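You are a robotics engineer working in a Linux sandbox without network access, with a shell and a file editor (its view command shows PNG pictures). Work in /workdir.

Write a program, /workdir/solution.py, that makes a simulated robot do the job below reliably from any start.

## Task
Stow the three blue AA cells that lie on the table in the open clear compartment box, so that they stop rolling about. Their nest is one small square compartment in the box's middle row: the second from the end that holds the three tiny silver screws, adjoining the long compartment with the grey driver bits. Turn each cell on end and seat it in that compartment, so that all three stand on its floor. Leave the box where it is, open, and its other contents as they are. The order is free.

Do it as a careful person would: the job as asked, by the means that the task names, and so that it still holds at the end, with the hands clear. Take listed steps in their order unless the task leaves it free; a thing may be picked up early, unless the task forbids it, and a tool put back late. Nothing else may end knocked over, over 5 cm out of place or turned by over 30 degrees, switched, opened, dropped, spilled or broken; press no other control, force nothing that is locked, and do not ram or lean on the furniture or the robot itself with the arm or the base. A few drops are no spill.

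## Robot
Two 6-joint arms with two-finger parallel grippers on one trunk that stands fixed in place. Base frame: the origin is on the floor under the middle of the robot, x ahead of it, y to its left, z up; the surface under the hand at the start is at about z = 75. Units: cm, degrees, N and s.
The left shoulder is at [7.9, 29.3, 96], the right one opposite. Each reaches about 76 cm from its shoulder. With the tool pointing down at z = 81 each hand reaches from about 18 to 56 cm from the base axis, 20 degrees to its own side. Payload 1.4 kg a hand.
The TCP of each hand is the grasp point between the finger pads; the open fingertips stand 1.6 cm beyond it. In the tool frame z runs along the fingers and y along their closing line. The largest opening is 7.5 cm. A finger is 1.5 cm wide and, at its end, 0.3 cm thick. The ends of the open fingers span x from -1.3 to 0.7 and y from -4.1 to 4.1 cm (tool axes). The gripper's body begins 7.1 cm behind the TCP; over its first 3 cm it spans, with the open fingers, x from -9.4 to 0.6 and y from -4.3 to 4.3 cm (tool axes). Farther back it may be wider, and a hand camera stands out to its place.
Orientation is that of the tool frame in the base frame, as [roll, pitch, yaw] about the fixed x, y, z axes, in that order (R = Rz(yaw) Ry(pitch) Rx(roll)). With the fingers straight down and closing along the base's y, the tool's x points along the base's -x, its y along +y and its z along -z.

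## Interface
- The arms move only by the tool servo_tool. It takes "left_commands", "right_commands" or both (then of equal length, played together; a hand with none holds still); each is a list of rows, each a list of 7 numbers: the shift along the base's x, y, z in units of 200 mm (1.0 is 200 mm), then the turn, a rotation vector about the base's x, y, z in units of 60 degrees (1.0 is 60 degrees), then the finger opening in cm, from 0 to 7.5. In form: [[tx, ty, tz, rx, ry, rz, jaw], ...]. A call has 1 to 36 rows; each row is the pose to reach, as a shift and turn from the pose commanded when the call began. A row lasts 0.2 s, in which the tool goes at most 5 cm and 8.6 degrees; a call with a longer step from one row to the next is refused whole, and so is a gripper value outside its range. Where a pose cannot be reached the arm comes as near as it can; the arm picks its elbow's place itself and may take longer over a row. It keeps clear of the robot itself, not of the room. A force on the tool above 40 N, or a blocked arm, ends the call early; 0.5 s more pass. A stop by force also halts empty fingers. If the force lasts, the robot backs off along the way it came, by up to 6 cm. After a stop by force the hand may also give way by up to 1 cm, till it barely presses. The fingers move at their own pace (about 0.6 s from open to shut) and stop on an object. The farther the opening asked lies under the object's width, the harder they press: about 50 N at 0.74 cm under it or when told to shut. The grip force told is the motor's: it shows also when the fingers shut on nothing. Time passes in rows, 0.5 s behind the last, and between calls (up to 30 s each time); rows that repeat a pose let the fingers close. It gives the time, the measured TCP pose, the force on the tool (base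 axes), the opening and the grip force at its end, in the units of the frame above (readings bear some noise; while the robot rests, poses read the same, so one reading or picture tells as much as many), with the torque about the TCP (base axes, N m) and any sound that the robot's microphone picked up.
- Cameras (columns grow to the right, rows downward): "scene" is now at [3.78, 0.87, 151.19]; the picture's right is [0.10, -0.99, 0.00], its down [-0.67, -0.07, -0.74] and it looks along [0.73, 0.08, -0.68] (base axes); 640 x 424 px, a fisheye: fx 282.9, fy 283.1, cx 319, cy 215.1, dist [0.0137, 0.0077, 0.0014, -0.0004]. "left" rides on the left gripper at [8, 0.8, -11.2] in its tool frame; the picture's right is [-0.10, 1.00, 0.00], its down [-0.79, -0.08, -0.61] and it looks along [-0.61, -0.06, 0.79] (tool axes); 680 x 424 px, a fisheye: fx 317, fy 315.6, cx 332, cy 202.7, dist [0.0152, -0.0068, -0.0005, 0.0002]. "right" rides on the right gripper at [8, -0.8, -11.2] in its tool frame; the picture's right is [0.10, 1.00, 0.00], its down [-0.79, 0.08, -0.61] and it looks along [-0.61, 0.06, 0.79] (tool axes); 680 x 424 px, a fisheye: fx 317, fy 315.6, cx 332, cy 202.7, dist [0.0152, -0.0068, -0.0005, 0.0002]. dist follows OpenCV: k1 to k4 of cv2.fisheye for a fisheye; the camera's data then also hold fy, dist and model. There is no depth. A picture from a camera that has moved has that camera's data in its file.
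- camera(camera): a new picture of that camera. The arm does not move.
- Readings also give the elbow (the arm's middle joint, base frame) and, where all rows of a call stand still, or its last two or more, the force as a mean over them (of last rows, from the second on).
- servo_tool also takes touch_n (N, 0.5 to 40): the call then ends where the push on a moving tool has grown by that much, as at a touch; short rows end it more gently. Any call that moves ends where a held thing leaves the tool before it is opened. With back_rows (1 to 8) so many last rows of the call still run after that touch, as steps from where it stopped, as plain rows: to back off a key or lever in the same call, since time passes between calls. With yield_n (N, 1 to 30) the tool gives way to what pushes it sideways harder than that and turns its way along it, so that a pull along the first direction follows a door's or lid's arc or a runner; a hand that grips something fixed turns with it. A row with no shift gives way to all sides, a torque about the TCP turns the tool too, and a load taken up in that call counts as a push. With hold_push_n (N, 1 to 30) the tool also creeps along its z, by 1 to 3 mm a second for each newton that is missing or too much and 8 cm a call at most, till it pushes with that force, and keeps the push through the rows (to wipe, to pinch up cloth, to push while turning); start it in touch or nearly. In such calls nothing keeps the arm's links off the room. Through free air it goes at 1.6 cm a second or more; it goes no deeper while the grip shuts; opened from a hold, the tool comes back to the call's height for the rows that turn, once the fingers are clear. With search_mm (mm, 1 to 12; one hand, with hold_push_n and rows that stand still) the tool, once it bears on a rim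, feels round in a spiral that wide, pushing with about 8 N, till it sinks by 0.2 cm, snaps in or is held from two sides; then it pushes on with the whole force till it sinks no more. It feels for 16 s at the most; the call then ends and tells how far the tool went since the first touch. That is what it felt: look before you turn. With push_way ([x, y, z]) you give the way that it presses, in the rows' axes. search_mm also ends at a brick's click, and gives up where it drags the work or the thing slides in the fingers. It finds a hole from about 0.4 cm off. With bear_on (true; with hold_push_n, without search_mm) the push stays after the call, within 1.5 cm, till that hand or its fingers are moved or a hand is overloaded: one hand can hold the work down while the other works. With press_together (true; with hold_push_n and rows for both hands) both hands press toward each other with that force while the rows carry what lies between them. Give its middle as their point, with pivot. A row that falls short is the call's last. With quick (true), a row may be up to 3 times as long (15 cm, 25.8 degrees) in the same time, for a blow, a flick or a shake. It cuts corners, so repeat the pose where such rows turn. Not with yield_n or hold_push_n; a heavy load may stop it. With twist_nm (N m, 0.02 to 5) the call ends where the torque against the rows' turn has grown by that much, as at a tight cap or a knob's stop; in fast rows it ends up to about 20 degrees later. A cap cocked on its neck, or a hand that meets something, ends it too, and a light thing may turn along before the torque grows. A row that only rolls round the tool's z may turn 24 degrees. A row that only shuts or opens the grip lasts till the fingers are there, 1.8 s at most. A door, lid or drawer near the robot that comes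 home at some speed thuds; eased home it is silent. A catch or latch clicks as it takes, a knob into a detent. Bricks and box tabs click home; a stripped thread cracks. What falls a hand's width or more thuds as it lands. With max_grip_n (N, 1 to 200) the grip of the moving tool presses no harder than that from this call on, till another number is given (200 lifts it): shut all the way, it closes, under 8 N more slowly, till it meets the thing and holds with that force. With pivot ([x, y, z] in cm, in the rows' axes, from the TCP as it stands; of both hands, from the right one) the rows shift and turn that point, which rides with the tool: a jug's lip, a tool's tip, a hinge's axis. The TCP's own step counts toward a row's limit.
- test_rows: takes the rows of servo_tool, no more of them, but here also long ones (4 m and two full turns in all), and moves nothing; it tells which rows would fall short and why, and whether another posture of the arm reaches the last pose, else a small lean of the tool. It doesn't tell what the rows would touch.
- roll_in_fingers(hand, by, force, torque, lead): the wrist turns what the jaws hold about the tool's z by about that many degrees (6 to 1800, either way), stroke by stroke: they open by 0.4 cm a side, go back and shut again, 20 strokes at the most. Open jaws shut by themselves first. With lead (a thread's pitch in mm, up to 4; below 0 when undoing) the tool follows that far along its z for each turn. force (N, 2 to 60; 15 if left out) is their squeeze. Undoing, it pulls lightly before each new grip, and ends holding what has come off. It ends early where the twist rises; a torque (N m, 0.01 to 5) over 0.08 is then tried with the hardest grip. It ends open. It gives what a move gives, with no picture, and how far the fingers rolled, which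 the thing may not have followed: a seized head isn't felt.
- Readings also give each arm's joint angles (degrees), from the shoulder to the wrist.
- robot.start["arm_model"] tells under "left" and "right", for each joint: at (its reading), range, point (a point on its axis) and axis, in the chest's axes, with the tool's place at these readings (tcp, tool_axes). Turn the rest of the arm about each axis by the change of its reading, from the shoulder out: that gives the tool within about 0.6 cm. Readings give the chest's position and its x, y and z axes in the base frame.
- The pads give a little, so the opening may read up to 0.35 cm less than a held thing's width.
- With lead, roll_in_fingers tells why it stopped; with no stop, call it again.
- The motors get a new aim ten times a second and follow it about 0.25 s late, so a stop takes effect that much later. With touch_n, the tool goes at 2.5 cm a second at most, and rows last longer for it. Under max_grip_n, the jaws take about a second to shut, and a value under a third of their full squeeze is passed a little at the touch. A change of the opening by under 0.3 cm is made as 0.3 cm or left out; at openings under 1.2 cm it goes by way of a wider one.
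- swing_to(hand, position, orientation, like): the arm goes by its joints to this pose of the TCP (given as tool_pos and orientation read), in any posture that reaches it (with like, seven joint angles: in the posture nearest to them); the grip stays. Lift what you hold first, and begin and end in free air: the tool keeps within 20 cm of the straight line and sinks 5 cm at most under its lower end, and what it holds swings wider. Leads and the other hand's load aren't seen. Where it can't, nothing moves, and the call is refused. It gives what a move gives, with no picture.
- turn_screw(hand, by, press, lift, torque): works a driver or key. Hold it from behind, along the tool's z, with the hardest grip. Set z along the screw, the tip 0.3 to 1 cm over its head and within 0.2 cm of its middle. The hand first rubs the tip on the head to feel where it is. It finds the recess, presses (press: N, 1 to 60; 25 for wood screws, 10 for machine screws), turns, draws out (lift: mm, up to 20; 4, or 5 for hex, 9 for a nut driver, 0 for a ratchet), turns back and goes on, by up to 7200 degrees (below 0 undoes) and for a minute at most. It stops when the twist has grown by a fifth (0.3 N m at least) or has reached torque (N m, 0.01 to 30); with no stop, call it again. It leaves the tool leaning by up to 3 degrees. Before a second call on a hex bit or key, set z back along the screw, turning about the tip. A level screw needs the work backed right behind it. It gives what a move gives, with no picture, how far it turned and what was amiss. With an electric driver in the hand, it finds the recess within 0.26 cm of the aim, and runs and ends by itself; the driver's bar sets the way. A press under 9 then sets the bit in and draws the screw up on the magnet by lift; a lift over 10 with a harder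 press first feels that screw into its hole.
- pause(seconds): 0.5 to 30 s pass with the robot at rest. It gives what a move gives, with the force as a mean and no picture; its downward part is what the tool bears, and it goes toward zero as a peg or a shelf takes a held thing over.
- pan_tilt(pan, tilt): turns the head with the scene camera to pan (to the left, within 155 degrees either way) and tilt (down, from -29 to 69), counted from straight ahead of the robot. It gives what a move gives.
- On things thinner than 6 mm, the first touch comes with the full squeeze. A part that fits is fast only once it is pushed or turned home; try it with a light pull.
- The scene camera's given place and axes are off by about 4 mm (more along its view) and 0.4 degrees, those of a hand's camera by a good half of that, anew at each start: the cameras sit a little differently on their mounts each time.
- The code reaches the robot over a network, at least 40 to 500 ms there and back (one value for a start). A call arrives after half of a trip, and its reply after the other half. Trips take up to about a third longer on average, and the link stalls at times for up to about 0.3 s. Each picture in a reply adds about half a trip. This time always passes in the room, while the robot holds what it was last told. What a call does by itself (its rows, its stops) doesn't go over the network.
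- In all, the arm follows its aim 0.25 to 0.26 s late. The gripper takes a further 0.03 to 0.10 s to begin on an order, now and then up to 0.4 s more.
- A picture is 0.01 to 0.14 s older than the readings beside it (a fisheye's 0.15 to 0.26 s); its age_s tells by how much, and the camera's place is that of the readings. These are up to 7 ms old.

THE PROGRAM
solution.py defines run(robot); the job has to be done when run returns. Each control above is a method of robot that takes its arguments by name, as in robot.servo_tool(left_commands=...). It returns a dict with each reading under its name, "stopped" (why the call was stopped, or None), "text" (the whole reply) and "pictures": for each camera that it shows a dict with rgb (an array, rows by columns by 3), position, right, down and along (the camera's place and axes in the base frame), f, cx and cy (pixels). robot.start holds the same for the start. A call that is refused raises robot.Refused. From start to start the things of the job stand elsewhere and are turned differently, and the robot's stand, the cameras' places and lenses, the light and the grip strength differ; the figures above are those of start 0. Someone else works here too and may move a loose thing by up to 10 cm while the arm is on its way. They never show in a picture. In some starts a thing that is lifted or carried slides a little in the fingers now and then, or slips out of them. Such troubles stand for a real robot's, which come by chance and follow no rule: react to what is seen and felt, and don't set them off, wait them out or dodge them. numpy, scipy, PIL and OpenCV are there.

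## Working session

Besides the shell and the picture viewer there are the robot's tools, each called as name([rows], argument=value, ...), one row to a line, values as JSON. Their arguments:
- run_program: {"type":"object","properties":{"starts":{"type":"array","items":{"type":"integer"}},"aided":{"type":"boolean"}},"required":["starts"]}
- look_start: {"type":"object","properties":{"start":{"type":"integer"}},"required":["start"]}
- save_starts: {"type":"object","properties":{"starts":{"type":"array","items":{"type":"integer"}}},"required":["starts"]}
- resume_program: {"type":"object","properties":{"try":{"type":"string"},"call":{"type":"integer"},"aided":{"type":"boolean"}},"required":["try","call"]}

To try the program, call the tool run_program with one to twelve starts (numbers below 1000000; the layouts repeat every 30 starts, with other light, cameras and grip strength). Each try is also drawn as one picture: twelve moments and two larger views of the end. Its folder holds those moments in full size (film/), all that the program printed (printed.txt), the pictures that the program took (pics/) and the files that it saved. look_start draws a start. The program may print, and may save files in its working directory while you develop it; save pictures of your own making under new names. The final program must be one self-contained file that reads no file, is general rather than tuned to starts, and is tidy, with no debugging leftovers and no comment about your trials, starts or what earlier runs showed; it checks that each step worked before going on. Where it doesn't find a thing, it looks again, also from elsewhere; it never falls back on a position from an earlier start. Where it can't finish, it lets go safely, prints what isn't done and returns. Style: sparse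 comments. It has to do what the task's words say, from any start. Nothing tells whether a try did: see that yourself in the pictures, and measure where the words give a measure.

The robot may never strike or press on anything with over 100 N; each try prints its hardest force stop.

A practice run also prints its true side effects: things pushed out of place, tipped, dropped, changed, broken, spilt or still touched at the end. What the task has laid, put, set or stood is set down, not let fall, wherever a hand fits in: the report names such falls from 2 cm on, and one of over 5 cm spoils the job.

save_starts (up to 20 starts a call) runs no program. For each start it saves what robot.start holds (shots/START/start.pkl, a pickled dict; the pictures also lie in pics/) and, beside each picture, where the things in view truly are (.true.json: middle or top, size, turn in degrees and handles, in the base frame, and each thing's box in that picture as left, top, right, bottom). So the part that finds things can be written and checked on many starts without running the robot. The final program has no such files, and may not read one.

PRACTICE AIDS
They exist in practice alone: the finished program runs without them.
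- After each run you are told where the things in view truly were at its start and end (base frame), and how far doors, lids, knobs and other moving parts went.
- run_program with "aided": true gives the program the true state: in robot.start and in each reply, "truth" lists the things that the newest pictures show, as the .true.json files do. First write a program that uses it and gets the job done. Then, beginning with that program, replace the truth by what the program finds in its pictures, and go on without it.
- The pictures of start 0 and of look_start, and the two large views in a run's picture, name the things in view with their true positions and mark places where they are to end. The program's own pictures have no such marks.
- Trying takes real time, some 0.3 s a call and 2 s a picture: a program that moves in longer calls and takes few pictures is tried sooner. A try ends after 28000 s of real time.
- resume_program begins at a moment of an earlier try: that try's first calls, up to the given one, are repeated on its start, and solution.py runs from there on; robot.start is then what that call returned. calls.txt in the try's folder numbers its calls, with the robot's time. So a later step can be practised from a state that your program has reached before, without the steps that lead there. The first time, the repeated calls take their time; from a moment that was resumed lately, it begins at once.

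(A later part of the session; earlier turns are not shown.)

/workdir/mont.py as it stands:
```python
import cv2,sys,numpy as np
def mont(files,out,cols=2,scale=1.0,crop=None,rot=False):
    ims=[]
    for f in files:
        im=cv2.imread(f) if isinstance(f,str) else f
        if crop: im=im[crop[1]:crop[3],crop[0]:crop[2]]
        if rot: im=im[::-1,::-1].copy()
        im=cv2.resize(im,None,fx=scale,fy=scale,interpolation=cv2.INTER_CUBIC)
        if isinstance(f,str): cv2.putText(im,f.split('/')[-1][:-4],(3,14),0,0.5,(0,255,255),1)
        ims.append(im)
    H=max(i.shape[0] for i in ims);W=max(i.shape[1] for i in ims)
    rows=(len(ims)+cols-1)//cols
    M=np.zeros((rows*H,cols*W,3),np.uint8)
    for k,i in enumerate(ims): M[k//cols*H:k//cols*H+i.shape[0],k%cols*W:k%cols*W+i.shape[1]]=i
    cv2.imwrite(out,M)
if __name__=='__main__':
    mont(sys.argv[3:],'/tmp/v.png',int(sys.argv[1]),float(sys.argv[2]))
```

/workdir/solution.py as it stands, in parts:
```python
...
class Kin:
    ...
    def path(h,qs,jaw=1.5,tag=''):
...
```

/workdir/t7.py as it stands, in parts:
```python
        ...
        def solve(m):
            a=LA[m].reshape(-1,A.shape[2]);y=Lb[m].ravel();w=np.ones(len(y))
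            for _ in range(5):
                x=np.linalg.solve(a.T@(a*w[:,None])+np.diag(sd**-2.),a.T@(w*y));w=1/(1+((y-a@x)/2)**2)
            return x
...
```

View /tmp/v.png

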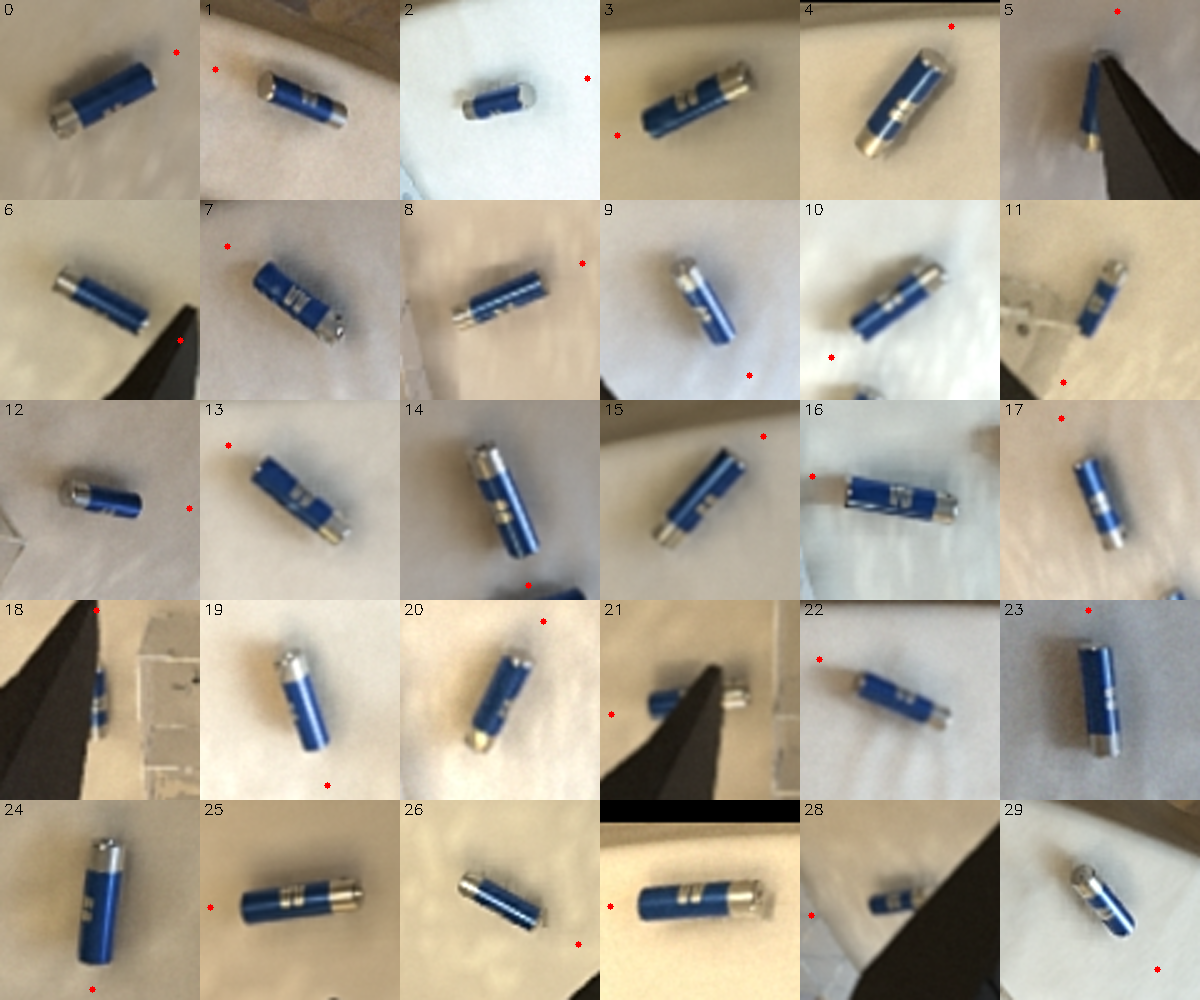

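```bash
mkdir -p /workdir/src; cd /workdir; cat > src/a_vision.py <<'EOF'
"""Stand three AA cells in one compartment of a clear box.

A lying cell is brought round if need be, taken aslant, turned on end and stood on the table.
The right hand then takes it by its top and seats it. Both arms are calibrated on the box's rims.
"""
import cv2
import numpy as np
from scipy.optimize import least_squares
from scipy.spatial.transform import Rotation as Rot

UP = np.array([0.0, 0.0, 1.0])
TABLE = 75.0

# Cell: radius, half length, and the blue stretch along its axis (the plus end is positive).
RADIUS, HALF, BLUE = 0.72, 2.5, (-2.42, 1.45)

# Box frame: origin under its middle, x towards the hinge, heights as in the base frame.
RIM, DIVIDER, FLOOR = 78.9, 78.64, 75.2
BOX_HALF = np.array([9.1, 13.2])
NEST, NEST_HALF = np.array([1.2, -6.52]), np.array([2.04, 2.1])


def rot(degrees):
    return Rot.from_rotvec(degrees, degrees=True).as_matrix()


def turn(R):
    return Rot.from_matrix(R).as_rotvec(degrees=True)


def unit(v):
    return v / np.linalg.norm(v, axis=-1, keepdims=True)


def heading(yaw):
    return np.array([np.cos(np.radians(yaw)), np.sin(np.radians(yaw)), 0.0])


def bearing(v):
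    return np.degrees(np.arctan2(v[1], v[0]))


def wrap(angle):
    return (angle + 180) % 360 - 180


def level(p, z):
    return np.array([p[0], p[1], z], float)


def apart(a, b):
    return np.hypot(a[0] - b[0], a[1] - b[1])


def sample(image, uv):
    return cv2.remap(image, uv[..., 0].astype(np.float32), uv[..., 1].astype(np.float32), cv2.INTER_LINEAR)


class View:
    """A fisheye picture with its camera's place p and axes R."""

    def __init__(self, picture):
        self.rgb = np.asarray(picture['rgb'], np.float32)
        self.p = np.array(picture['position'], float)
        self.R = Rot.from_matrix(np.array([picture[k] for k in ('right', 'down', 'along')]).T).as_matrix()
        self.f = np.array([picture['f'], picture['fy']])
        self.c = np.array([picture['cx'], picture['cy']])
        self.k = np.r_[np.array(picture['dist'])[::-1], 1]
        self.size = np.array(self.rgb.shape[1::-1])
        self.gray = self.rgb.mean(2)
        bright = self.gray > np.percentile(self.gray, 75)
        self.white = np.median(self.rgb[bright], axis=0)
        r, _, b = np.moveaxis(cv2.GaussianBlur(self.rgb / self.white, (0, 0), 0.6), 2, 0)
        self.blue = np.clip(((b - r) / (b + r + 0.25) - 0.1) / 0.2, 0, 1).astype(np.float32)

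    def project(self, points, p=None, R=None):
        X = (points - (self.p if p is None else p)) @ (self.R if R is None else R)
        r = np.hypot(X[..., 0], X[..., 1]) + 1e-9
        t = np.arctan2(r, X[..., 2])
        return X[..., :2] * (t * np.polyval(self.k, t * t) / r)[..., None] * self.f + self.c

    def rays(self, uv):
        m = (np.asarray(uv, float) - self.c) / self.f
        t = r = np.linalg.norm(m, axis=-1, keepdims=True) + 1e-9
        for _ in range(4):
            t = r / np.polyval(self.k, t * t)
        return np.concatenate([m * np.sin(t) / r, np.cos(t)], -1) @ self.R.T

    def ground(self, uv, z):
        d = self.rays(uv)
        return self.p + d * (z - self.p[2]) / np.minimum(d[..., 2:], -1e-3)

    def inside(self, uv):
        return ((uv > 2) & (uv < self.size - 3)).all(-1)

    def curvature(self, sigma):
        """Second derivatives of the log brightness, blanked round dark things."""
        g = cv2.GaussianBlur(np.log(self.gray + 8), (0, 0), sigma)
        H = np.dstack([cv2.Sobel(g, -1, 2, 0, ksize=1), cv2.Sobel(g, -1, 1, 1, ksize=1) / 2,
                       cv2.Sobel(g, -1, 0, 2, ksize=1)])
        lit = cv2.GaussianBlur(self.gray, (0, 0), 1) > 0.42 * self.white.mean()
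        return H * cv2.erode(lit.astype(np.uint8), np.ones((7, 7), np.uint8))[..., None] * sigma ** 2


def ridge(H, uv, normal):
    h, a, b = sample(H, uv), normal[..., 0], normal[..., 1]
    return -(h[..., 0] * a * a + h[..., 1] * a * b + h[..., 2] * b * b)


class Box:
    def __init__(self, x, y, yaw):
        self.p, self.yaw, self.R = np.array([x, y, 0.0]), yaw, rot(UP * yaw)

    def world(self, points):
        return np.asarray(points, float) @ self.R.T + self.p

    def local(self, points):
        return (np.asarray(points, float) - self.p) @ self.R

    def gap(self, points):
        """Level distance from the walls, negative inside."""
        d = np.abs(self.local(points)[..., :2]) - BOX_HALF
        return np.linalg.norm(np.maximum(d, 0), axis=-1) + np.minimum(d.max(-1), 0)

    def rims(self):
        """Points and directions along the top edges of walls and dividers."""
        rows = [(x, y, RIM if x < -8 else DIVIDER, 0, 1, 0)
                for x in (-8.43, -0.917, 3.317, 6.776) for y in np.arange(-12.8, 13, 0.4)]
        rows += [(x, y, DIVIDER, 1, 0, 0) for y in 4.347 * np.arange(-2, 3) for x in np.arange(-8.1, 6.7, 0.4)]
        rows += [(x, y, RIM, 1, 0, 0) for y in (-13.11, 13.11) for x in np.arange(-8.1, 9, 0.4)]
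        rows = np.array(rows)
        return self.world(rows[:, :3]), rows[:, 3:] @ self.R.T


def across(view, points, directions, p=None, R=None):
    uv = view.project(points, p, R)
    t = unit(view.project(points + 0.05 * directions, p, R) - uv)
    return uv, np.stack([-t[..., 1], t[..., 0]], -1)


def find_box(view):
    """Search the table in a picture of known pose for the box's grid. Returns the box and its score."""
    H, step = view.curvature(0.9), 0.2
    grid = np.stack(np.meshgrid(np.arange(-45, 45, step), np.arange(-45, 45, step), DIVIDER, indexing='ij'), -1)[:, :, 0]
    points, directions = Box(0, 0, 0).rims()
    index = np.round((points[:, :2] + 15) / step).astype(int)

    def best_at(yaw):
        frame, score = Box(48, 0, yaw), 0
        for axis in (0, 1):
            strength = np.clip(ridge(H, *across(view, frame.world(grid), frame.R[:, axis])), -0.02, 0.03)
            pattern = np.zeros((151, 151), np.float32)
            pattern[tuple(index[directions[:, axis] > 0.5].T)] = 1
            score = score + cv2.matchTemplate(strength.astype(np.float32), pattern, cv2.TM_CCORR)
        at = np.array(np.unravel_index(score.argmax(), score.shape)) * step - 30
        return score.max(), *frame.world([*at, 0])[:2], yaw

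    rough = max(best_at(yaw) for yaw in range(-40, 41, 2))[-1]
    score, *pose = max(best_at(rough + d) for d in np.arange(-1.5, 1.6, 0.5))
    return Box(*pose), score


def pixel_jacobian(view, points, p, R):
    uv = view.project(points, p, R)
    return np.stack([view.project(points, p + e[:3], rot(e[3:]) @ R) - uv for e in np.eye(6) * 1e-3], -1) * 1e3


def locate_camera(view, box, cov):
    """Fit the camera's pose to the box's rims, within cov of the view's own. Returns score, p, R, information."""
    points, directions = box.rims()
    uv, normal = across(view, points, directions)
    seen = np.flatnonzero(view.inside(uv))[::2]
    if len(seen) < 30:
        return 0.0, view.p, view.R, None
    fine, coarse = view.curvature(1.3), view.curvature(2.0)
    uv, normal, root = uv[seen], normal[seen], np.linalg.cholesky(cov)
    J = pixel_jacobian(view, points[seen], view.p, view.R) @ root
    _, gain, axes = np.linalg.svd(np.einsum('pi,pij->pj', normal, J) / np.sqrt(len(seen)), full_matrices=False)

    def merit(Z):
        moved = uv + (Z @ J.reshape(-1, 6).T).reshape(len(Z), -1, 2)
        return np.clip(ridge(coarse, moved, normal), -0.01, 0.03).sum(1) - 0.02 * (Z ** 2).sum(1)

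    rng = np.random.default_rng(0)
    Z = rng.normal(size=(int(np.clip(300 * gain[0], 600, 12000)), 6)) * 1.2
    value = merit(Z)
    for step, keep in ((2.5, 200), (2, 100), (1.5, 60), (1.2, 40), (1, 30), (0.7, 30)):
        Z = Z[np.argsort(-value)[:keep]]
        trial = Z[:, None] + (rng.normal(size=(keep, 30, 6)) * np.minimum(step / gain / 1.5, 0.7)) @ axes
        trial[:, 0] = Z
        values = merit(trial.reshape(-1, 6)).reshape(keep, -1)
        Z, value = trial[np.arange(keep), values.argmax(1)], values.max(1)
    seeds = []
    for z in Z[np.argsort(-value)]:
        if all(np.linalg.norm(gain * (axes @ (z - other))) > 2.5 for other in seeds):
            seeds.append(z)

    def refine(x):
        p, R, prior = view.p + x[:3], rot(x[3:]) @ view.R, 0.3 * np.linalg.inv(cov)
        for width in (5, 4, 3, 2, 2):
            uv, normal = across(view, points, directions, p, R)
            s = np.arange(-width, width + 0.01, 0.25)
            profile = ridge(fine, uv[:, None] + s[:, None] * normal[:, None], normal[:, None])
            j = (profile * np.exp(-0.5 * (s / width) ** 2)).argmax(1)
            peak = profile[np.arange(len(j)), j]
            weight = trust = np.clip(peak / 0.03, 0, 1) * (peak > 0.006) * (np.abs(s[j]) < width)
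            A = np.einsum('pi,pij->pj', normal, pixel_jacobian(view, points, p, R))
            for _ in range(4):
                N = A.T @ (A * weight[:, None])
                x = np.linalg.solve(N + prior, A.T @ (weight * s[j]) + prior @ np.r_[view.p - p, turn(view.R @ R.T)])
                weight = trust / (1 + ((s[j] - A @ x) / (0.4 * width)) ** 2) ** 2
            p, R = p + x[:3], rot(x[3:]) @ R
        uv, normal = across(view, points, directions, p, R)
        return np.clip(ridge(fine, uv[None], normal), -0.01, 0.04).sum(), p, R, N / 0.3 ** 2

    return max((refine(root @ z) for z in seeds[:4]), key=lambda result: result[0])


def fingertip(view, guess):
    """Pixel of a dark fingertip that points up the picture, near the guess."""
    u, v = np.round(guess).astype(int)
    patch = cv2.resize(view.gray[v - 25:v + 45, u - 30:u + 30], None, fx=4, fy=4, interpolation=cv2.INTER_CUBIC)
    dark, light = np.percentile(patch[-60:], 25), np.median(patch[:100])
    mask = cv2.morphologyEx((patch < 0.55 * dark + 0.45 * light).astype(np.uint8), cv2.MORPH_OPEN, np.ones((5, 5)))
    labels = cv2.connectedComponents(mask)[1]
    if light < 2 * dark or not labels[-1].any():
        return np.array([np.nan, np.nan])
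    rows, cols = np.nonzero(labels == np.bincount(labels[-1][labels[-1] > 0]).argmax())
    return np.array([cols[rows < rows.min() + 20].mean(), rows.min() - 0.5]) / 4 - 0.375 + [u - 30, v - 25]


class Cell:
    """Middle p, axis a towards the plus end, and how badly the picture fitted."""

    def __init__(self, p, a=UP, misfit=0.0):
        self.p, self.a, self.misfit = np.array(p, float), unit(np.array(a, float)), misfit

    @property
    def lean(self):
        return np.degrees(np.arccos(min(1, abs(self.a[2]))))

    @property
    def foot(self):
        return self.p - HALF * self.a * np.sign(self.a[2])

    def spine(self):
        return self.p + np.linspace(-2, 2, 5)[:, None] * self.a


def blue_blobs(view, least):
    """Pixels of each blue patch, with print and glints closed over."""
    mask = cv2.morphologyEx((view.blue > 0.5).astype(np.uint8), cv2.MORPH_CLOSE, np.ones((5, 5)))
    count, labels, stats, _ = cv2.connectedComponentsWithStats(mask)
    return [np.argwhere(labels == i)[:, ::-1] for i in range(1, count) if stats[i, 4] >= least]


def render(view, rays, cells, shrink=0.0):
    """Soft masks of the cells' blue parts and of their whole outlines along the given rays."""
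    blue = outline = np.zeros(len(rays))
    for cell in sorted(cells, key=lambda c: -np.linalg.norm(c.p - view.p)):
        offset = view.p - cell.p
        pixel = np.linalg.norm(offset) / view.f[0]
        cos, side = rays @ cell.a, np.cross(rays, cell.a)
        sin = np.linalg.norm(side, axis=1) + 1e-6
        miss = np.abs(side @ offset) / sin
        closest = (offset @ cell.a - (rays @ offset) * cos) / sin ** 2
        chord = cos / sin * np.sqrt(np.maximum(RADIUS ** 2 - miss ** 2, 0))

        def soft(*margins):
            return np.prod([0.5 + 0.5 * np.tanh(m / pixel - shrink) for m in margins], axis=0)

        hit = closest - chord
        whole = soft(RADIUS - miss, (HALF + np.abs(chord) - np.abs(closest)) * sin)
        blue = blue * (1 - whole) + soft(RADIUS - miss, (hit - BLUE[0]) * sin, (BLUE[1] - hit) * sin)
        outline = np.maximum(outline, whole)
    return blue, outline


def window(view, cells, margin):
    uv = view.project(np.vstack([cell.spine() for cell in cells]))
    reach = (RADIUS + margin) * view.f[0] / np.linalg.norm(cells[0].p - view.p)
    low = np.clip(uv.min(0) - reach, 0, view.size - 2).astype(int)
    high = np.clip(uv.max(0) + reach, low + 2, view.size).astype(int)
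    uv = np.stack(np.meshgrid(np.arange(low[0], high[0]), np.arange(low[1], high[1])), -1).reshape(-1, 2)
    return uv[:, 1], uv[:, 0], view.rays(uv)


def fit_cells(view, build, spread, margin=1.2):
    """Fit cells = build(x) to the blue of the picture; x is expected within spread of zero."""
    rows, cols, rays = window(view, build(np.zeros(len(spread))), margin)
    size = int(0.45 * view.f[0] / np.linalg.norm(build(np.zeros(len(spread)))[0].p - view.p)) | 1
    closed = cv2.morphologyEx(view.blue, cv2.MORPH_CLOSE, cv2.getStructuringElement(cv2.MORPH_ELLIPSE, (size, size)))
    seen = closed[rows, cols]

    def residual(z):
        error = render(view, rays, build(z[:-1] * spread), SHRINK + 0.3 * z[-1])[0] - seen
        return np.r_[error / np.sqrt(1 + (error / 0.5) ** 2), 0.7 * z]

    z = least_squares(residual, np.zeros(len(spread) + 1), method='lm', max_nfev=40 * len(spread), ftol=1e-4).x
    cells = build(z[:-1] * spread)
    model = render(view, rays, cells, SHRINK + 0.3 * z[-1])[0]
    for cell in cells:
        own = render(view, rays, [Cell(cell.p, cell.a)], -4)[1]
        cell.misfit = (own * np.abs(model - seen)).sum() / ((own * np.maximum(model, seen)).sum() + 1e-6)
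        cell.shrink = SHRINK + 0.3 * z[-1]
    return cells


SHRINK = 0.5


def band_evidence(view, cell):
    """Positive if the silver band shows at the cell's plus end rather than at the other."""
    other = Cell(cell.p + sum(BLUE) * cell.a, -cell.a)
    rows, cols, rays = window(view, [cell, other], 1.0)
    g = np.log(view.gray + 20)
    texture = np.abs(cv2.GaussianBlur(g, (0, 0), 0.9) - cv2.GaussianBlur(g, (0, 0), 2.0))[rows, cols]
    energy = []
    for one, two in ((cell, other), (other, cell)):
        only = render(view, rays, [one], -1)[1] * (1 - render(view, rays, [two], -5)[1])
        energy.append((only * texture).sum() / (only.sum() + 1e-6) + 1e-3)
    return np.log(energy[0] / energy[1]), other


def read_cell(view, blob):
    """The cell, lying or standing on the table, that best explains a blue patch."""
    spot = view.ground(blob, TABLE + RADIUS)
    middle = spot.mean(0)
    yaw = bearing(np.linalg.svd(spot[:, :2] - middle[:2], full_matrices=False)[2][0])
    lying = fit_cells(view, lambda x: [Cell(middle + x[:3] - sum(BLUE) / 2 * heading(yaw), heading(yaw + x[3]))],
                      np.array([1, 1, 0.4, 20]))[0]
    evidence, flipped = band_evidence(view, lying)
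    if evidence < 0:
        lying.p, lying.a = flipped.p, flipped.a
    lying.evidence = abs(evidence)
    middle = level(view.ground(blob, TABLE + HALF + sum(BLUE) / 2).mean(0), TABLE + HALF)
    standing = fit_cells(view, lambda x: [Cell(middle + x)], np.array([1, 1, 0.4]))[0]
    return min(lying, standing, key=lambda cell: cell.misfit + 0.05 * abs(cell.p[2] - TABLE - max(RADIUS, HALF * cell.a[2])))
EOF
cat > t12.py <<'EOF'
import sys,pickle,json,time;sys.path.insert(0,'src')
from a_vision import *
np.set_printoptions(suppress=True,linewidth=200,precision=2)
def truth(s):
    T=json.load(open(f'shots/{s}/pics/000_scene.true.json'))['things']
    G=[t for t in T if t['name']=='spare compartment'][0]['top']
    return np.array([G[0]-1.2,G[1]+6.55]),[t for t in T if t['name']=='aa battery']
if __name__=='__main__':
  for s in (0,2):
    v=View(pickle.load(open(f'runs/004_start{s}/log.pkl','rb'))[0][1]);t=time.time();b,sc=find_box(v);print(s,b.p[:2]-truth(s)[0],b.yaw,sc,time.time()-t)
  for s in range(0,30):
    v=View(pickle.load(open(f'shots/{s}/start.pkl','rb'))['pictures']['scene']);b,sc=find_box(v);print(s,b.p[:2]-truth(s)[0],b.yaw,round(sc,1))
EOF
python3 t12.py
```

```text
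0 [ 4.6  -0.15] 0.0 6.342254 3.111438512802124
2 [-3.25 -0.15] 0.5 8.76563 3.0066440105438232
0 [ 3.   -0.15] 0.0 4.4
1 [ 4.41 -0.58] -0.5 7.7
2 [ 0.25 -0.18] -0.5 3.9
3 [-0.1   0.65] 0.0 7.4
4 [0.36 4.67] -1.5 5.6
5 [1.29 4.36] -1.0 3.8
6 [-0.19 -0.41] -1.0 4.2
7 [ 0.36 -4.34] -0.5 4.0
8 [0.5  0.65] 0.0 5.8
9 [ 1.45 -0.2 ] -0.5 6.3
10 [-9.2   4.85] 0.0 4.5
11 [ 2.95 -0.09] 0.5 4.8
12 [3.74 0.11] 0.5 5.9
13 [0.41 0.86] -1.0 5.0
14 [-2.47  0.51] -1.0 3.6
15 [0.86 0.45] -0.5 8.8
16 [1.22 0.45] -0.5 8.4
17 [-2.78  0.61] -1.0 3.3
18 [-0.01  3.98] -1.0 6.1
19 [-9.96 18.75] 0.5 3.4
20 [1.51 1.03] -2.5 5.2
21 [-0.1   0.85] 0.0 6.5
22 [-0.14  0.31] -0.5 6.9
23 [0.66 0.3 ] -0.5 5.8
24 [1.18 0.8 ] 0.5 9.7
25 [-0.1   0.05] 0.0 8.3
26 [0.2  0.25] 0.0 6.7
27 [ 0.5  -0.35] 0.0 8.2
28 [37.73  9.99] -38.0 2.9
29 [ 0.4  -0.35] 0.0 7.8
```

```bash
cd /workdir; cat > t13.py <<'EOF'
from t12 import *
from mont import mont
ims=[]
for s,f in ((0,'runs/004_start0/log.pkl'),(2,'runs/004_start2/log.pkl'),(1,0),(12,0),(24,0),(3,0)):
    v=View(pickle.load(open(f,'rb'))[0][1] if f else pickle.load(open(f'shots/{s}/start.pkl','rb'))['pictures']['scene']);B=truth(s)[0]
    g=np.stack(np.meshgrid(np.arange(32,-22,-0.1),np.arange(22,-22,-0.1),DIVIDER,indexing='ij'),-1)[:,:,0]+[*B,0]
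    uv=v.project(g);im=cv2.remap(v.rgb,uv[...,0].astype('f'),uv[...,1].astype('f'),cv2.INTER_CUBIC).clip(0,255).astype('uint8')[...,::-1].copy()
    for x in (-8.43,-.917,3.317,6.776): cv2.line(im,(60,int((32-x)*10)),(75,int((32-x)*10)),(0,0,255))
    for y in np.arange(-3,4)*4.36: cv2.line(im,(int((22-y)*10),440),(int((22-y)*10),455),(0,0,255))
    ims.append(im)
mont(ims,'/tmp/v.png',3)
EOF
python3 t13.py
```

```text
(no output)
```

View /tmp/v.png

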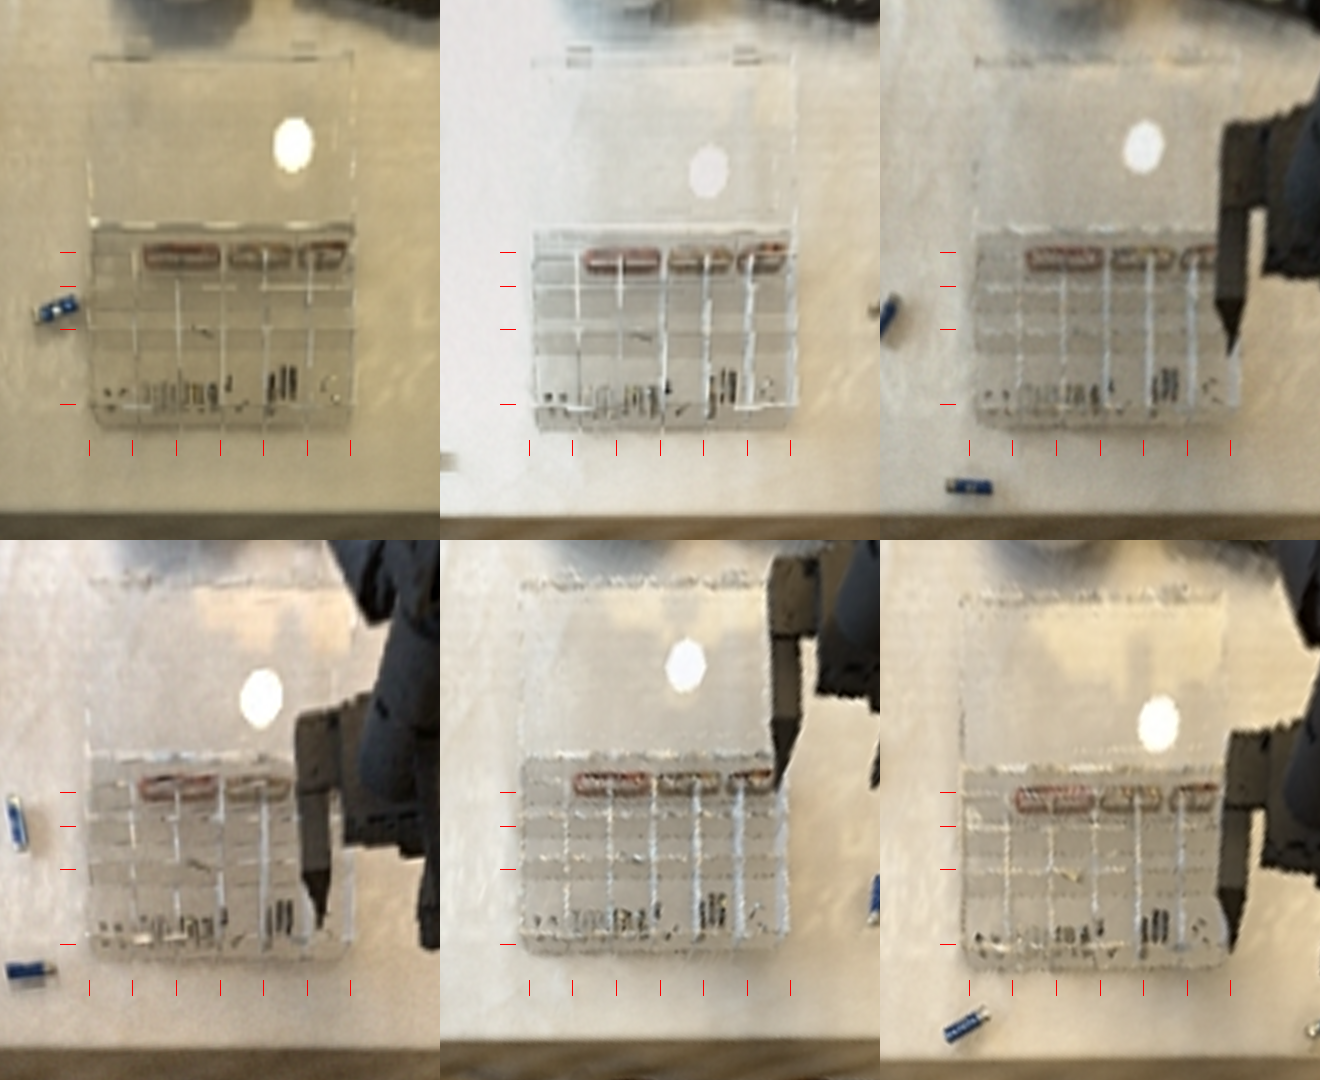

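```bash
cd /workdir; python3 - <<'EOF'
s=open('src/a_vision.py').read()
a=s.index('def find_box');b=s.index('def pixel_jacobian')
s=s[:a]+'''def find_box(view):
    """Search the table for a grey rectangle with a grid, cables at its back and hardware at its front."""
    step = 0.25
    x, y = np.meshgrid(np.arange(-14, 14.1, step), np.arange(-17, 17.1, step), indexing='ij')
    shade = 0.16 * ((x > -10.7) & (x < 8.7) & (abs(y) < 13.2))
    shade += 0.25 * ((abs(x - 6.3) < 1.1) & (y > -12.5) & (y < 7.6)) + 0.13 * ((abs(x + 7.4) < 1.1) & (abs(y - 2.3) < 9.6))
    shade -= 0.12 * ((abs(x + 0.8) < 7.6) & (abs(y) < 9) & (abs((y + 2.17) % 4.347 - 2.17) < 0.2))
    axis = np.arange(-45, 45, step)
    grid = np.stack(np.meshgrid(axis, axis, DIVIDER, indexing='ij'), -1)[:, :, 0]

    def band_pass(image):
        image = image.astype(np.float32)
        return cv2.GaussianBlur(image, (0, 0), 1) - cv2.GaussianBlur(image, (0, 0), 12)

    def best_at(yaw):
        frame = Box(48, 0, yaw)
        top = np.log(np.maximum(sample(view.gray, view.project(frame.world(grid))), 0.35 * view.white.mean()))
        score = cv2.matchTemplate(band_pass(top), band_pass(-shade), cv2.TM_CCOEFF_NORMED)
        at = np.array(np.unravel_index(score.argmax(), score.shape)) * step - [31, 28]
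        return score.max(), *frame.world([*at, 0])[:2], yaw

    rough = max(best_at(yaw) for yaw in range(-42, 43, 3))[-1]
    score, *pose = max(best_at(rough + d) for d in np.arange(-2, 2.1, 0.5))
    return Box(*pose), score


'''+s[b:]
open('src/a_vision.py','w').write(s)
EOF
python3 t12.py
```

```text
0 [-0.05 -0.22] 1.0 0.6317894 0.48827099800109863
2 [-0.65 -0.17] 0.5 0.7573286 0.49984145164489746
0 [-27.18  -8.95] 2.5 0.5
1 [-0.54 -0.68] -0.5 0.5
2 [-27.55  18.27] 2.5 0.5
3 [-0.96  6.32] 0.5 0.5
4 [-0.52  8.33] 6.5 0.5
5 [-26.85   1.74] 2.0 0.5
6 [-27.88   2.17] 1.5 0.5
7 [-27.09   2.31] 1.0 0.5
8 [0.66 0.65] 1.5 0.5
9 [-26.58   1.25] 2.0 0.5
10 [-26.44  25.86] 3.5 0.5
11 [-27.42  -6.07] 1.5 0.4
12 [-26.9   -6.56] 1.5 0.5
13 [-26.83  -8.69] 1.5 0.4
14 [-26.77   2.81] 1.5 0.5
15 [ 0.94 -1.19] -1.0 0.4
16 [-27.47  -4.21] 2.0 0.5
17 [-26.76  27.25] 5.0 0.4
18 [-27.69   2.21] 2.0 0.4
19 [-27.22  25.82] 2.0 0.5
20 [-26.46   2.83] 2.0 0.4
21 [-27.21   2.55] 2.0 0.5
22 [-27.22  29.7 ] 5.5 0.4
23 [-26.28  29.86] 3.5 0.5
24 [1.05 0.8 ] 0.0 0.5
25 [-0.25  0.48] 2.5 0.6
26 [0.19 0.79] 0.5 0.5
27 [-0.04  4.14] 1.5 0.4
28 [-27.58  19.34] 0.5 0.5
29 [-27.05  -9.69] 1.5 0.5
```

```bash
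cd /workdir; python3 - <<'EOF'
s=open('src/a_vision.py').read()
a=s.index('    def band_pass');b=s.index('        at = np.array(np.unravel')
s=s[:a]+'''    def band_pass(image, valid):
        image, valid = (image * valid).astype(np.float32), valid.astype(np.float32)
        mean = cv2.GaussianBlur(image, (0, 0), 14) / (cv2.GaussianBlur(valid, (0, 0), 14) + 1e-3)
        return cv2.GaussianBlur(np.clip(image - mean, -0.25, 0.15) * valid, (0, 0), 1)

    pattern = band_pass(-shade, np.ones_like(shade))
    pattern -= pattern.mean()

    def best_at(yaw):
        frame = Box(48, 0, yaw)
        top = sample(view.gray, view.project(frame.world(grid))) / view.white.mean()
        dark = cv2.morphologyEx((top < 0.5).astype(np.uint8), cv2.MORPH_OPEN, np.ones((11, 11)))
        top = band_pass(np.log(top + 0.02), 1 - cv2.dilate(dark, np.ones((9, 9))))
        score = cv2.matchTemplate(top, pattern, cv2.TM_CCOEFF_NORMED) * np.sqrt(
            np.clip(cv2.matchTemplate(top, pattern, cv2.TM_CCORR) / (pattern ** 2).sum(), 0, 0.7) / 0.7)
'''+s[b:]
open('src/a_vision.py','w').write(s)
EOF
sed -i 's/round(sc,1))/round(float(sc),2),end=" | ")/' t12.py; python3 t12.py
```

```text
0 [-0.3 -0.2] 0.0 0.6820324 0.7529854774475098
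2 [-0.65 -0.17] 0.5 0.7822738 0.7557773590087891
0 [-0.05  0.07] -1.0 0.46 | 1 [-0.61 -0.47] 0.5 0.68 | 2 [-0.65 -0.17] 0.5 0.49 | 3 [-0.63  0.85] 1.0 0.64 | 4 [0.21 0.78] 1.0 0.6 | 5 [0.26 0.27] -0.5 0.49 | 6 [-28.67 -25.  ] 4.5 0.5 | 7 [-0.3   0.33] -1.0 0.41 | 8 [0.59 0.75] 0.5 0.66 | 9 [-26.93  17.9 ] 1.0 0.49 | 10 [0.71 0.65] -1.0 0.36 | 11 [-27.74  15.67] 1.5 0.54 | 12 [0.22 0.23] -1.0 0.62 | 13 [-26.9    5.31] 1.0 0.58 | 14 [-26.94 -19.47] 3.0 0.46 | 15 [0.8  0.55] 0.0 0.68 | 16 [-0.37  0.58] -1.0 0.57 | 17 [0.05 0.8 ] 0.0 0.36 | 18 [-27.95  19.05] 0.0 0.57 | 19 [41.11  1.68] 42.0 0.22 | 20 [-26.79  20.81] 0.5 0.67 | 21 [-0.28  1.06] -0.5 0.49 | 22 [-0.53  0.42] -1.0 0.49 | 23 [0.47 0.4 ] -1.0 0.37 | 24 [0.89 0.89] -1.0 0.67 | 25 [-0.41  0.28] 0.5 0.68 | 26 [0.19 0.53] 1.0 0.67 | 27 [-0.02 -0.39] 1.0 0.55 | 28 [-0.16  1.04] 4.0 0.48 | 29 [-0.3 -0.2] 0.0 0.61 | 
```

```bash
cd /workdir; sed -i 's/frame = Box(48, 0, yaw)/frame = Box(60, 0, yaw)/' src/a_vision.py; cat > t14.py <<'EOF'
from t12 import *
from mont import mont
ims=[];E=[]
for f,s in (('007_start1',1),('007_start10',10),('007_start12',12)):
    log=pickle.load(open(f'runs/{f}/log.pkl','rb'));fits=pickle.load(open(f'runs/{f}/fits.pkl','rb'));B,T=truth(s)
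    for i,h,S,p,R,N in fits:
        if S<10: continue
        v=View(log[i][1]);v.p,v.R=p,R
        for blob in blue_blobs(v,250):
            g=v.ground(blob,75.7).mean(0);t=min(T,key=lambda t:apart(t['centre'],g))
            if apart(t['centre'],g)>3 or np.linalg.norm(g-p)>28: continue
            t0=time.time();c=read_cell(v,blob);d=c.p-t['centre'];f_=heading(t['yaw'])
            print(s,h[0],i,'dist %.0f el %.0f'%(np.linalg.norm(g-p),np.degrees(np.arcsin((p-g)[2]/np.linalg.norm(g-p)))),np.array([d@f_,d@np.cross(UP,f_),d[2]]),'yaw %.1f'%wrap(bearing(-c.a)-t['yaw']),'lean %.0f mis %.2f shr %.2f ev %.2f t %.2f'%(c.lean,c.misfit,c.shrink,getattr(c,'evidence',0),time.time()-t0))
            if len(ims)<16:
                rows,cols,rays=window(v,[c],1.2);sh=(np.ptp(rows)+1,np.ptp(cols)+1);m=render(v,rays,[c],c.shrink)[0].reshape(sh)
                a=v.rgb[rows,cols].reshape(*sh,3)[...,::-1];b=np.dstack([v.blue[rows,cols].reshape(sh),m,m])*255
                ims.append(cv2.resize(np.hstack([a,b]).astype('uint8'),None,fx=300/2/max(sh),fy=300/2/max(sh)))
mont(ims,'/tmp/v.png',4)
EOF
python3 t14.py
```

```text
1 r 4 dist 26 el 55 [-0.07  0.27 -0.28] yaw -0.4 lean 90 mis 0.19 shr 1.17 ev 1.90 t 0.06
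1 l 20 dist 25 el 56 [ 0.42 -0.09 -0.65] yaw -0.9 lean 90 mis 0.10 shr 0.78 ev 2.16 t 0.25
1 l 24 dist 22 el 68 [-0.1   0.34 -0.44] yaw -0.5 lean 90 mis 0.19 shr 1.26 ev 1.97 t 0.11
1 l 25 dist 23 el 64 [ 0.33  0.02 -0.63] yaw -0.9 lean 90 mis 0.11 shr 0.84 ev 2.44 t 0.21
1 l 27 dist 26 el 62 [ 0.04  0.09 -0.48] yaw -0.6 lean 90 mis 0.10 shr 0.92 ev 1.46 t 0.09
1 l 29 dist 21 el 51 [ 0.28  0.39 -0.41] yaw -1.0 lean 90 mis 0.26 shr 1.40 ev 1.71 t 0.19
1 l 33 dist 22 el 44 [ 0.5   0.39 -0.47] yaw -1.0 lean 90 mis 0.26 shr 1.45 ev 1.18 t 0.09
1 l 34 dist 24 el 52 [ 0.28 -0.17 -0.66] yaw -1.2 lean 90 mis 0.07 shr 0.88 ev 1.44 t 0.05
1 l 35 dist 24 el 40 [ 0.45 -0.31 -0.61] yaw -1.2 lean 90 mis 0.09 shr 0.38 ev 0.45 t 0.09
1 l 39 dist 24 el 49 [-0.48  0.04 -0.52] yaw -0.3 lean 90 mis 0.17 shr 1.09 ev 0.65 t 0.05
10 r 7 dist 27 el 87 [ 0.26 -0.1  -0.39] yaw 0.0 lean 90 mis 0.19 shr 1.16 ev 2.70 t 0.02
10 r 16 dist 25 el 67 [ 0.07 -0.1  -0.32] yaw 0.6 lean 90 mis 0.20 shr 1.21 ev 2.08 t 0.04
10 r 19 dist 28 el 69 [ 0.07 -0.11 -0.23] yaw 0.2 lean 90 mis 0.17 shr 1.22 ev 2.70 t 0.05
10 l 24 dist 24 el 69 [-0.29  0.27 -0.44] yaw 0.1 lean 90 mis 0.23 shr 1.07 ev 0.36 t 0.12
10 l 31 dist 25 el 41 [ 2.68  1.29 -0.75] yaw -113.9 lean 90 mis 0.53 shr 1.20 ev 0.31 t 0.08
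10 l 35 dist 24 el 40 [ 2.97  1.4  -0.93] yaw -120.0 lean 90 mis 0.51 shr 1.29 ev 1.06 t 0.09
12 l 26 dist 28 el 58 [-0.01 -0.13 -0.34] yaw -0.4 lean 90 mis 0.20 shr 1.11 ev 1.64 t 0.04
12 l 27 dist 21 el 53 [-0.2  -0.54 -0.53] yaw -1.0 lean 90 mis 0.13 shr 1.63 ev 2.62 t 0.17
12 l 30 dist 20 el 50 [-0.25 -0.39 -0.41] yaw 2.9 lean 90 mis 0.14 shr 1.64 ev 2.54 t 0.23
12 l 32 dist 25 el 39 [ 0.15 -0.38 -0.4 ] yaw -0.2 lean 90 mis 0.06 shr 0.79 ev 2.24 t 0.08
12 l 34 dist 26 el 61 [-0.24 -0.1  -0.25] yaw -0.4 lean 90 mis 0.27 shr 0.96 ev 0.67 t 0.10
12 l 36 dist 28 el 80 [-0.11 -0.25 -0.5 ] yaw -1.1 lean 90 mis 0.18 shr 1.12 ev 0.06 t 0.05
```

View /tmp/v.png

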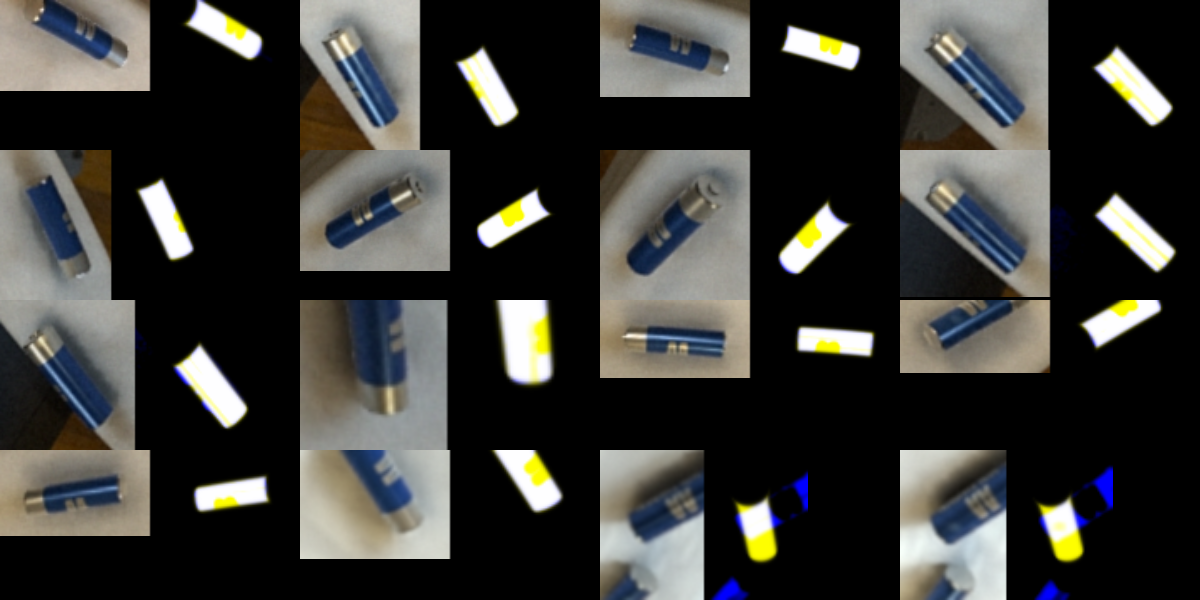

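```bash
cd /workdir; python3 - <<'EOF'
s=open('src/a_vision.py').read()
a=s.index('def blue_blobs');b=s.index('def band_evidence')
s=s[:a]+'''def blue_blobs(view, distance):
    """Pixels of each blue patch that could be part of a cell at about that distance."""
    scale = view.f[0] / distance
    mask = (view.blue > 0.5).astype(np.uint8)
    mask = cv2.morphologyEx(mask, cv2.MORPH_OPEN, np.ones((int(0.15 * scale) | 1,) * 2))
    mask = cv2.morphologyEx(mask, cv2.MORPH_CLOSE, np.ones((int(1.1 * scale) | 1,) * 2))
    count, labels, stats, _ = cv2.connectedComponentsWithStats(mask)
    return [np.argwhere(labels == i)[:, ::-1] for i in range(1, count) if 0.6 < stats[i, 4] / scale ** 2 < 20]


def render(view, rays, cells, shrink=0.0):
    """Soft masks along the given rays: the cells' blue, the zone of their print, their whole outline."""
    blue = printed = outline = np.zeros(len(rays))
    for cell in sorted(cells, key=lambda c: -np.linalg.norm(c.p - view.p)):
        offset = view.p - cell.p
        pixel = np.linalg.norm(offset) / view.f[0]
        cos, side = rays @ cell.a, np.cross(rays, cell.a)
        sin = np.linalg.norm(side, axis=1) + 1e-6
        miss = np.abs(side @ offset) / sin
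        closest = (offset @ cell.a - (rays @ offset) * cos) / sin ** 2
        chord = cos / sin * np.sqrt(np.maximum(RADIUS ** 2 - miss ** 2, 0))

        def soft(*margins):
            return np.prod([0.5 + 0.5 * np.tanh(m / pixel - shrink) for m in margins], axis=0)

        hit = closest - chord
        whole = soft(RADIUS - miss, (HALF + np.abs(chord) - np.abs(closest)) * sin)
        blue = blue * (1 - whole) + soft(RADIUS - miss, (hit - BLUE[0]) * sin, (BLUE[1] - hit) * sin)
        printed = printed * (1 - whole) + soft(RADIUS + 0.15 - miss, (0.9 - abs(hit + 0.2)) * sin)
        outline = np.maximum(outline, whole)
    return blue, printed, outline


def window(view, cells, margin):
    uv = view.project(np.vstack([cell.spine() for cell in cells]))
    reach = (RADIUS + margin) * view.f[0] / np.linalg.norm(cells[0].p - view.p)
    low = np.clip(uv.min(0) - reach, 0, view.size - 2).astype(int)
    high = np.clip(uv.max(0) + reach, low + 2, view.size).astype(int)
    uv = np.stack(np.meshgrid(np.arange(low[0], high[0]), np.arange(low[1], high[1])), -1).reshape(-1, 2)
    return uv[:, 1], uv[:, 0], view.rays(uv)


def fit_cells(view, build, spread, margin=1.2):
    """Fit cells = build(x) to the blue of the picture; x is expected within spread of zero."""
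    first = build(np.zeros(len(spread)))
    rows, cols, rays = window(view, first, margin)
    size = int(0.3 * view.f[0] / np.linalg.norm(first[0].p - view.p)) | 1
    seen = cv2.morphologyEx(view.blue, cv2.MORPH_CLOSE, np.ones((size, size)))[rows, cols]

    def mismatch(z):
        blue, printed, _ = render(view, rays, build(z[:-1] * spread), SHRINK + 0.3 * z[-1])
        return np.where(blue > seen, 1 - printed, 1) * (blue - seen)

    def residual(z):
        error = mismatch(z)
        return np.r_[error / np.sqrt(1 + (error / 0.7) ** 2), 0.7 * z]

    z = least_squares(residual, np.zeros(len(spread) + 1), method='lm', max_nfev=40 * len(spread), ftol=1e-4).x
    cells, error = build(z[:-1] * spread), np.abs(mismatch(z))
    for cell in cells:
        near = render(view, rays, [cell], -6)[2]
        cell.misfit = (near * error).sum() / ((near * seen).sum() + 1)
        cell.shrink = SHRINK + 0.3 * z[-1]
    return cells


SHRINK = 0.3


'''+s[b:]
s=s.replace("render(view, rays, [one], -1)[1] * (1 - render(view, rays, [two], -5)[1])","render(view, rays, [one], -1)[2] * (1 - render(view, rays, [two], -5)[2])")
a=s.index('    lying = fit_cells');b=s.index('    middle = level(view.ground')
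s=s[:a]+'''    lying = Cell(middle - sum(BLUE) / 2 * heading(yaw), heading(yaw))
    for _ in range(2):
        first = lying
        lying = fit_cells(view, lambda x: [Cell(level(first.p, middle[2]) + x[:3], rot(UP * x[3]) @ first.a)],
                          np.array([1, 1, 0.4, 20]))[0]
        evidence, flipped = band_evidence(view, lying)
        if evidence > 0:
            break
        flipped.misfit, flipped.shrink, lying = lying.misfit, lying.shrink, flipped
    lying.evidence = abs(evidence)
'''+s[b:]
open('src/a_vision.py','w').write(s)
EOF
sed -i 's/blue_blobs(v,250)/blue_blobs(v,23)/; s/np.linalg.norm(g-p)>28: continue/np.linalg.norm(g-p)>28 or not v.inside(v.project(np.array(t["centre"])+np.outer([-3,3],heading(t["yaw"])))).all(): continue/' t14.py; python3 t14.py
```

```text
1 l 20 dist 25 el 56 [ 0.51 -0.2  -0.84] yaw -0.7 lean 90 mis 0.06 shr 0.60 ev 2.20 t 0.22
1 l 24 dist 22 el 68 [-0.14  0.37 -0.56] yaw -0.3 lean 90 mis 0.05 shr 1.07 ev 1.97 t 0.10
1 l 25 dist 23 el 64 [ 0.39 -0.05 -0.81] yaw -0.7 lean 90 mis 0.05 shr 0.67 ev 2.46 t 0.15
1 l 27 dist 26 el 62 [-0.01  0.02 -0.62] yaw -0.5 lean 90 mis 0.05 shr 0.76 ev 1.48 t 0.07
1 l 29 dist 21 el 51 [ 0.34  0.41 -0.48] yaw -0.9 lean 90 mis 0.07 shr 1.16 ev 1.75 t 0.19
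1 l 33 dist 22 el 44 [ 0.56  0.4  -0.52] yaw -0.8 lean 90 mis 0.09 shr 1.16 ev 1.23 t 0.21
1 l 33 dist 27 el 35 [-1.6  -0.21 -1.03] yaw -0.1 lean 90 mis 0.89 shr 1.30 ev 2.08 t 0.13
1 l 34 dist 24 el 52 [ 0.32 -0.31 -0.83] yaw -0.9 lean 90 mis 0.05 shr 0.68 ev 1.47 t 0.11
1 l 35 dist 24 el 40 [ 0.6  -0.67 -0.9 ] yaw -0.4 lean 90 mis 0.07 shr 0.02 ev 0.52 t 0.20
10 r 7 dist 27 el 87 [ 0.26 -0.1  -0.52] yaw 0.1 lean 90 mis 0.06 shr 1.00 ev 2.71 t 0.05
10 r 19 dist 28 el 69 [ 0.03 -0.13 -0.34] yaw 0.3 lean 90 mis 0.07 shr 1.02 ev 2.72 t 0.07
10 l 31 dist 25 el 41 [ 0.71  0.84 -0.79] yaw 0.1 lean 90 mis 0.09 shr 1.21 ev 1.50 t 0.18
10 l 35 dist 24 el 41 [ 0.75  0.77 -0.68] yaw -0.5 lean 90 mis 0.10 shr 1.15 ev 1.52 t 0.22
12 l 26 dist 28 el 58 [ 0.07 -0.13 -0.47] yaw -0.2 lean 90 mis 0.07 shr 0.95 ev 1.67 t 0.07
12 l 27 dist 21 el 53 [-0.24 -0.6  -0.62] yaw -1.1 lean 90 mis 0.09 shr 1.31 ev 2.62 t 0.13
12 l 32 dist 25 el 39 [ 0.22 -0.51 -0.51] yaw -0.2 lean 90 mis 0.04 shr 0.60 ev 2.25 t 0.17
12 l 35 dist 27 el 44 [-0.24  0.28 -0.45] yaw 0.3 lean 90 mis 0.27 shr 0.91 ev 1.36 t 0.10
12 l 36 dist 28 el 80 [-0.11 -0.29 -0.65] yaw -0.9 lean 90 mis 0.08 shr 0.97 ev 0.03 t 0.07
```

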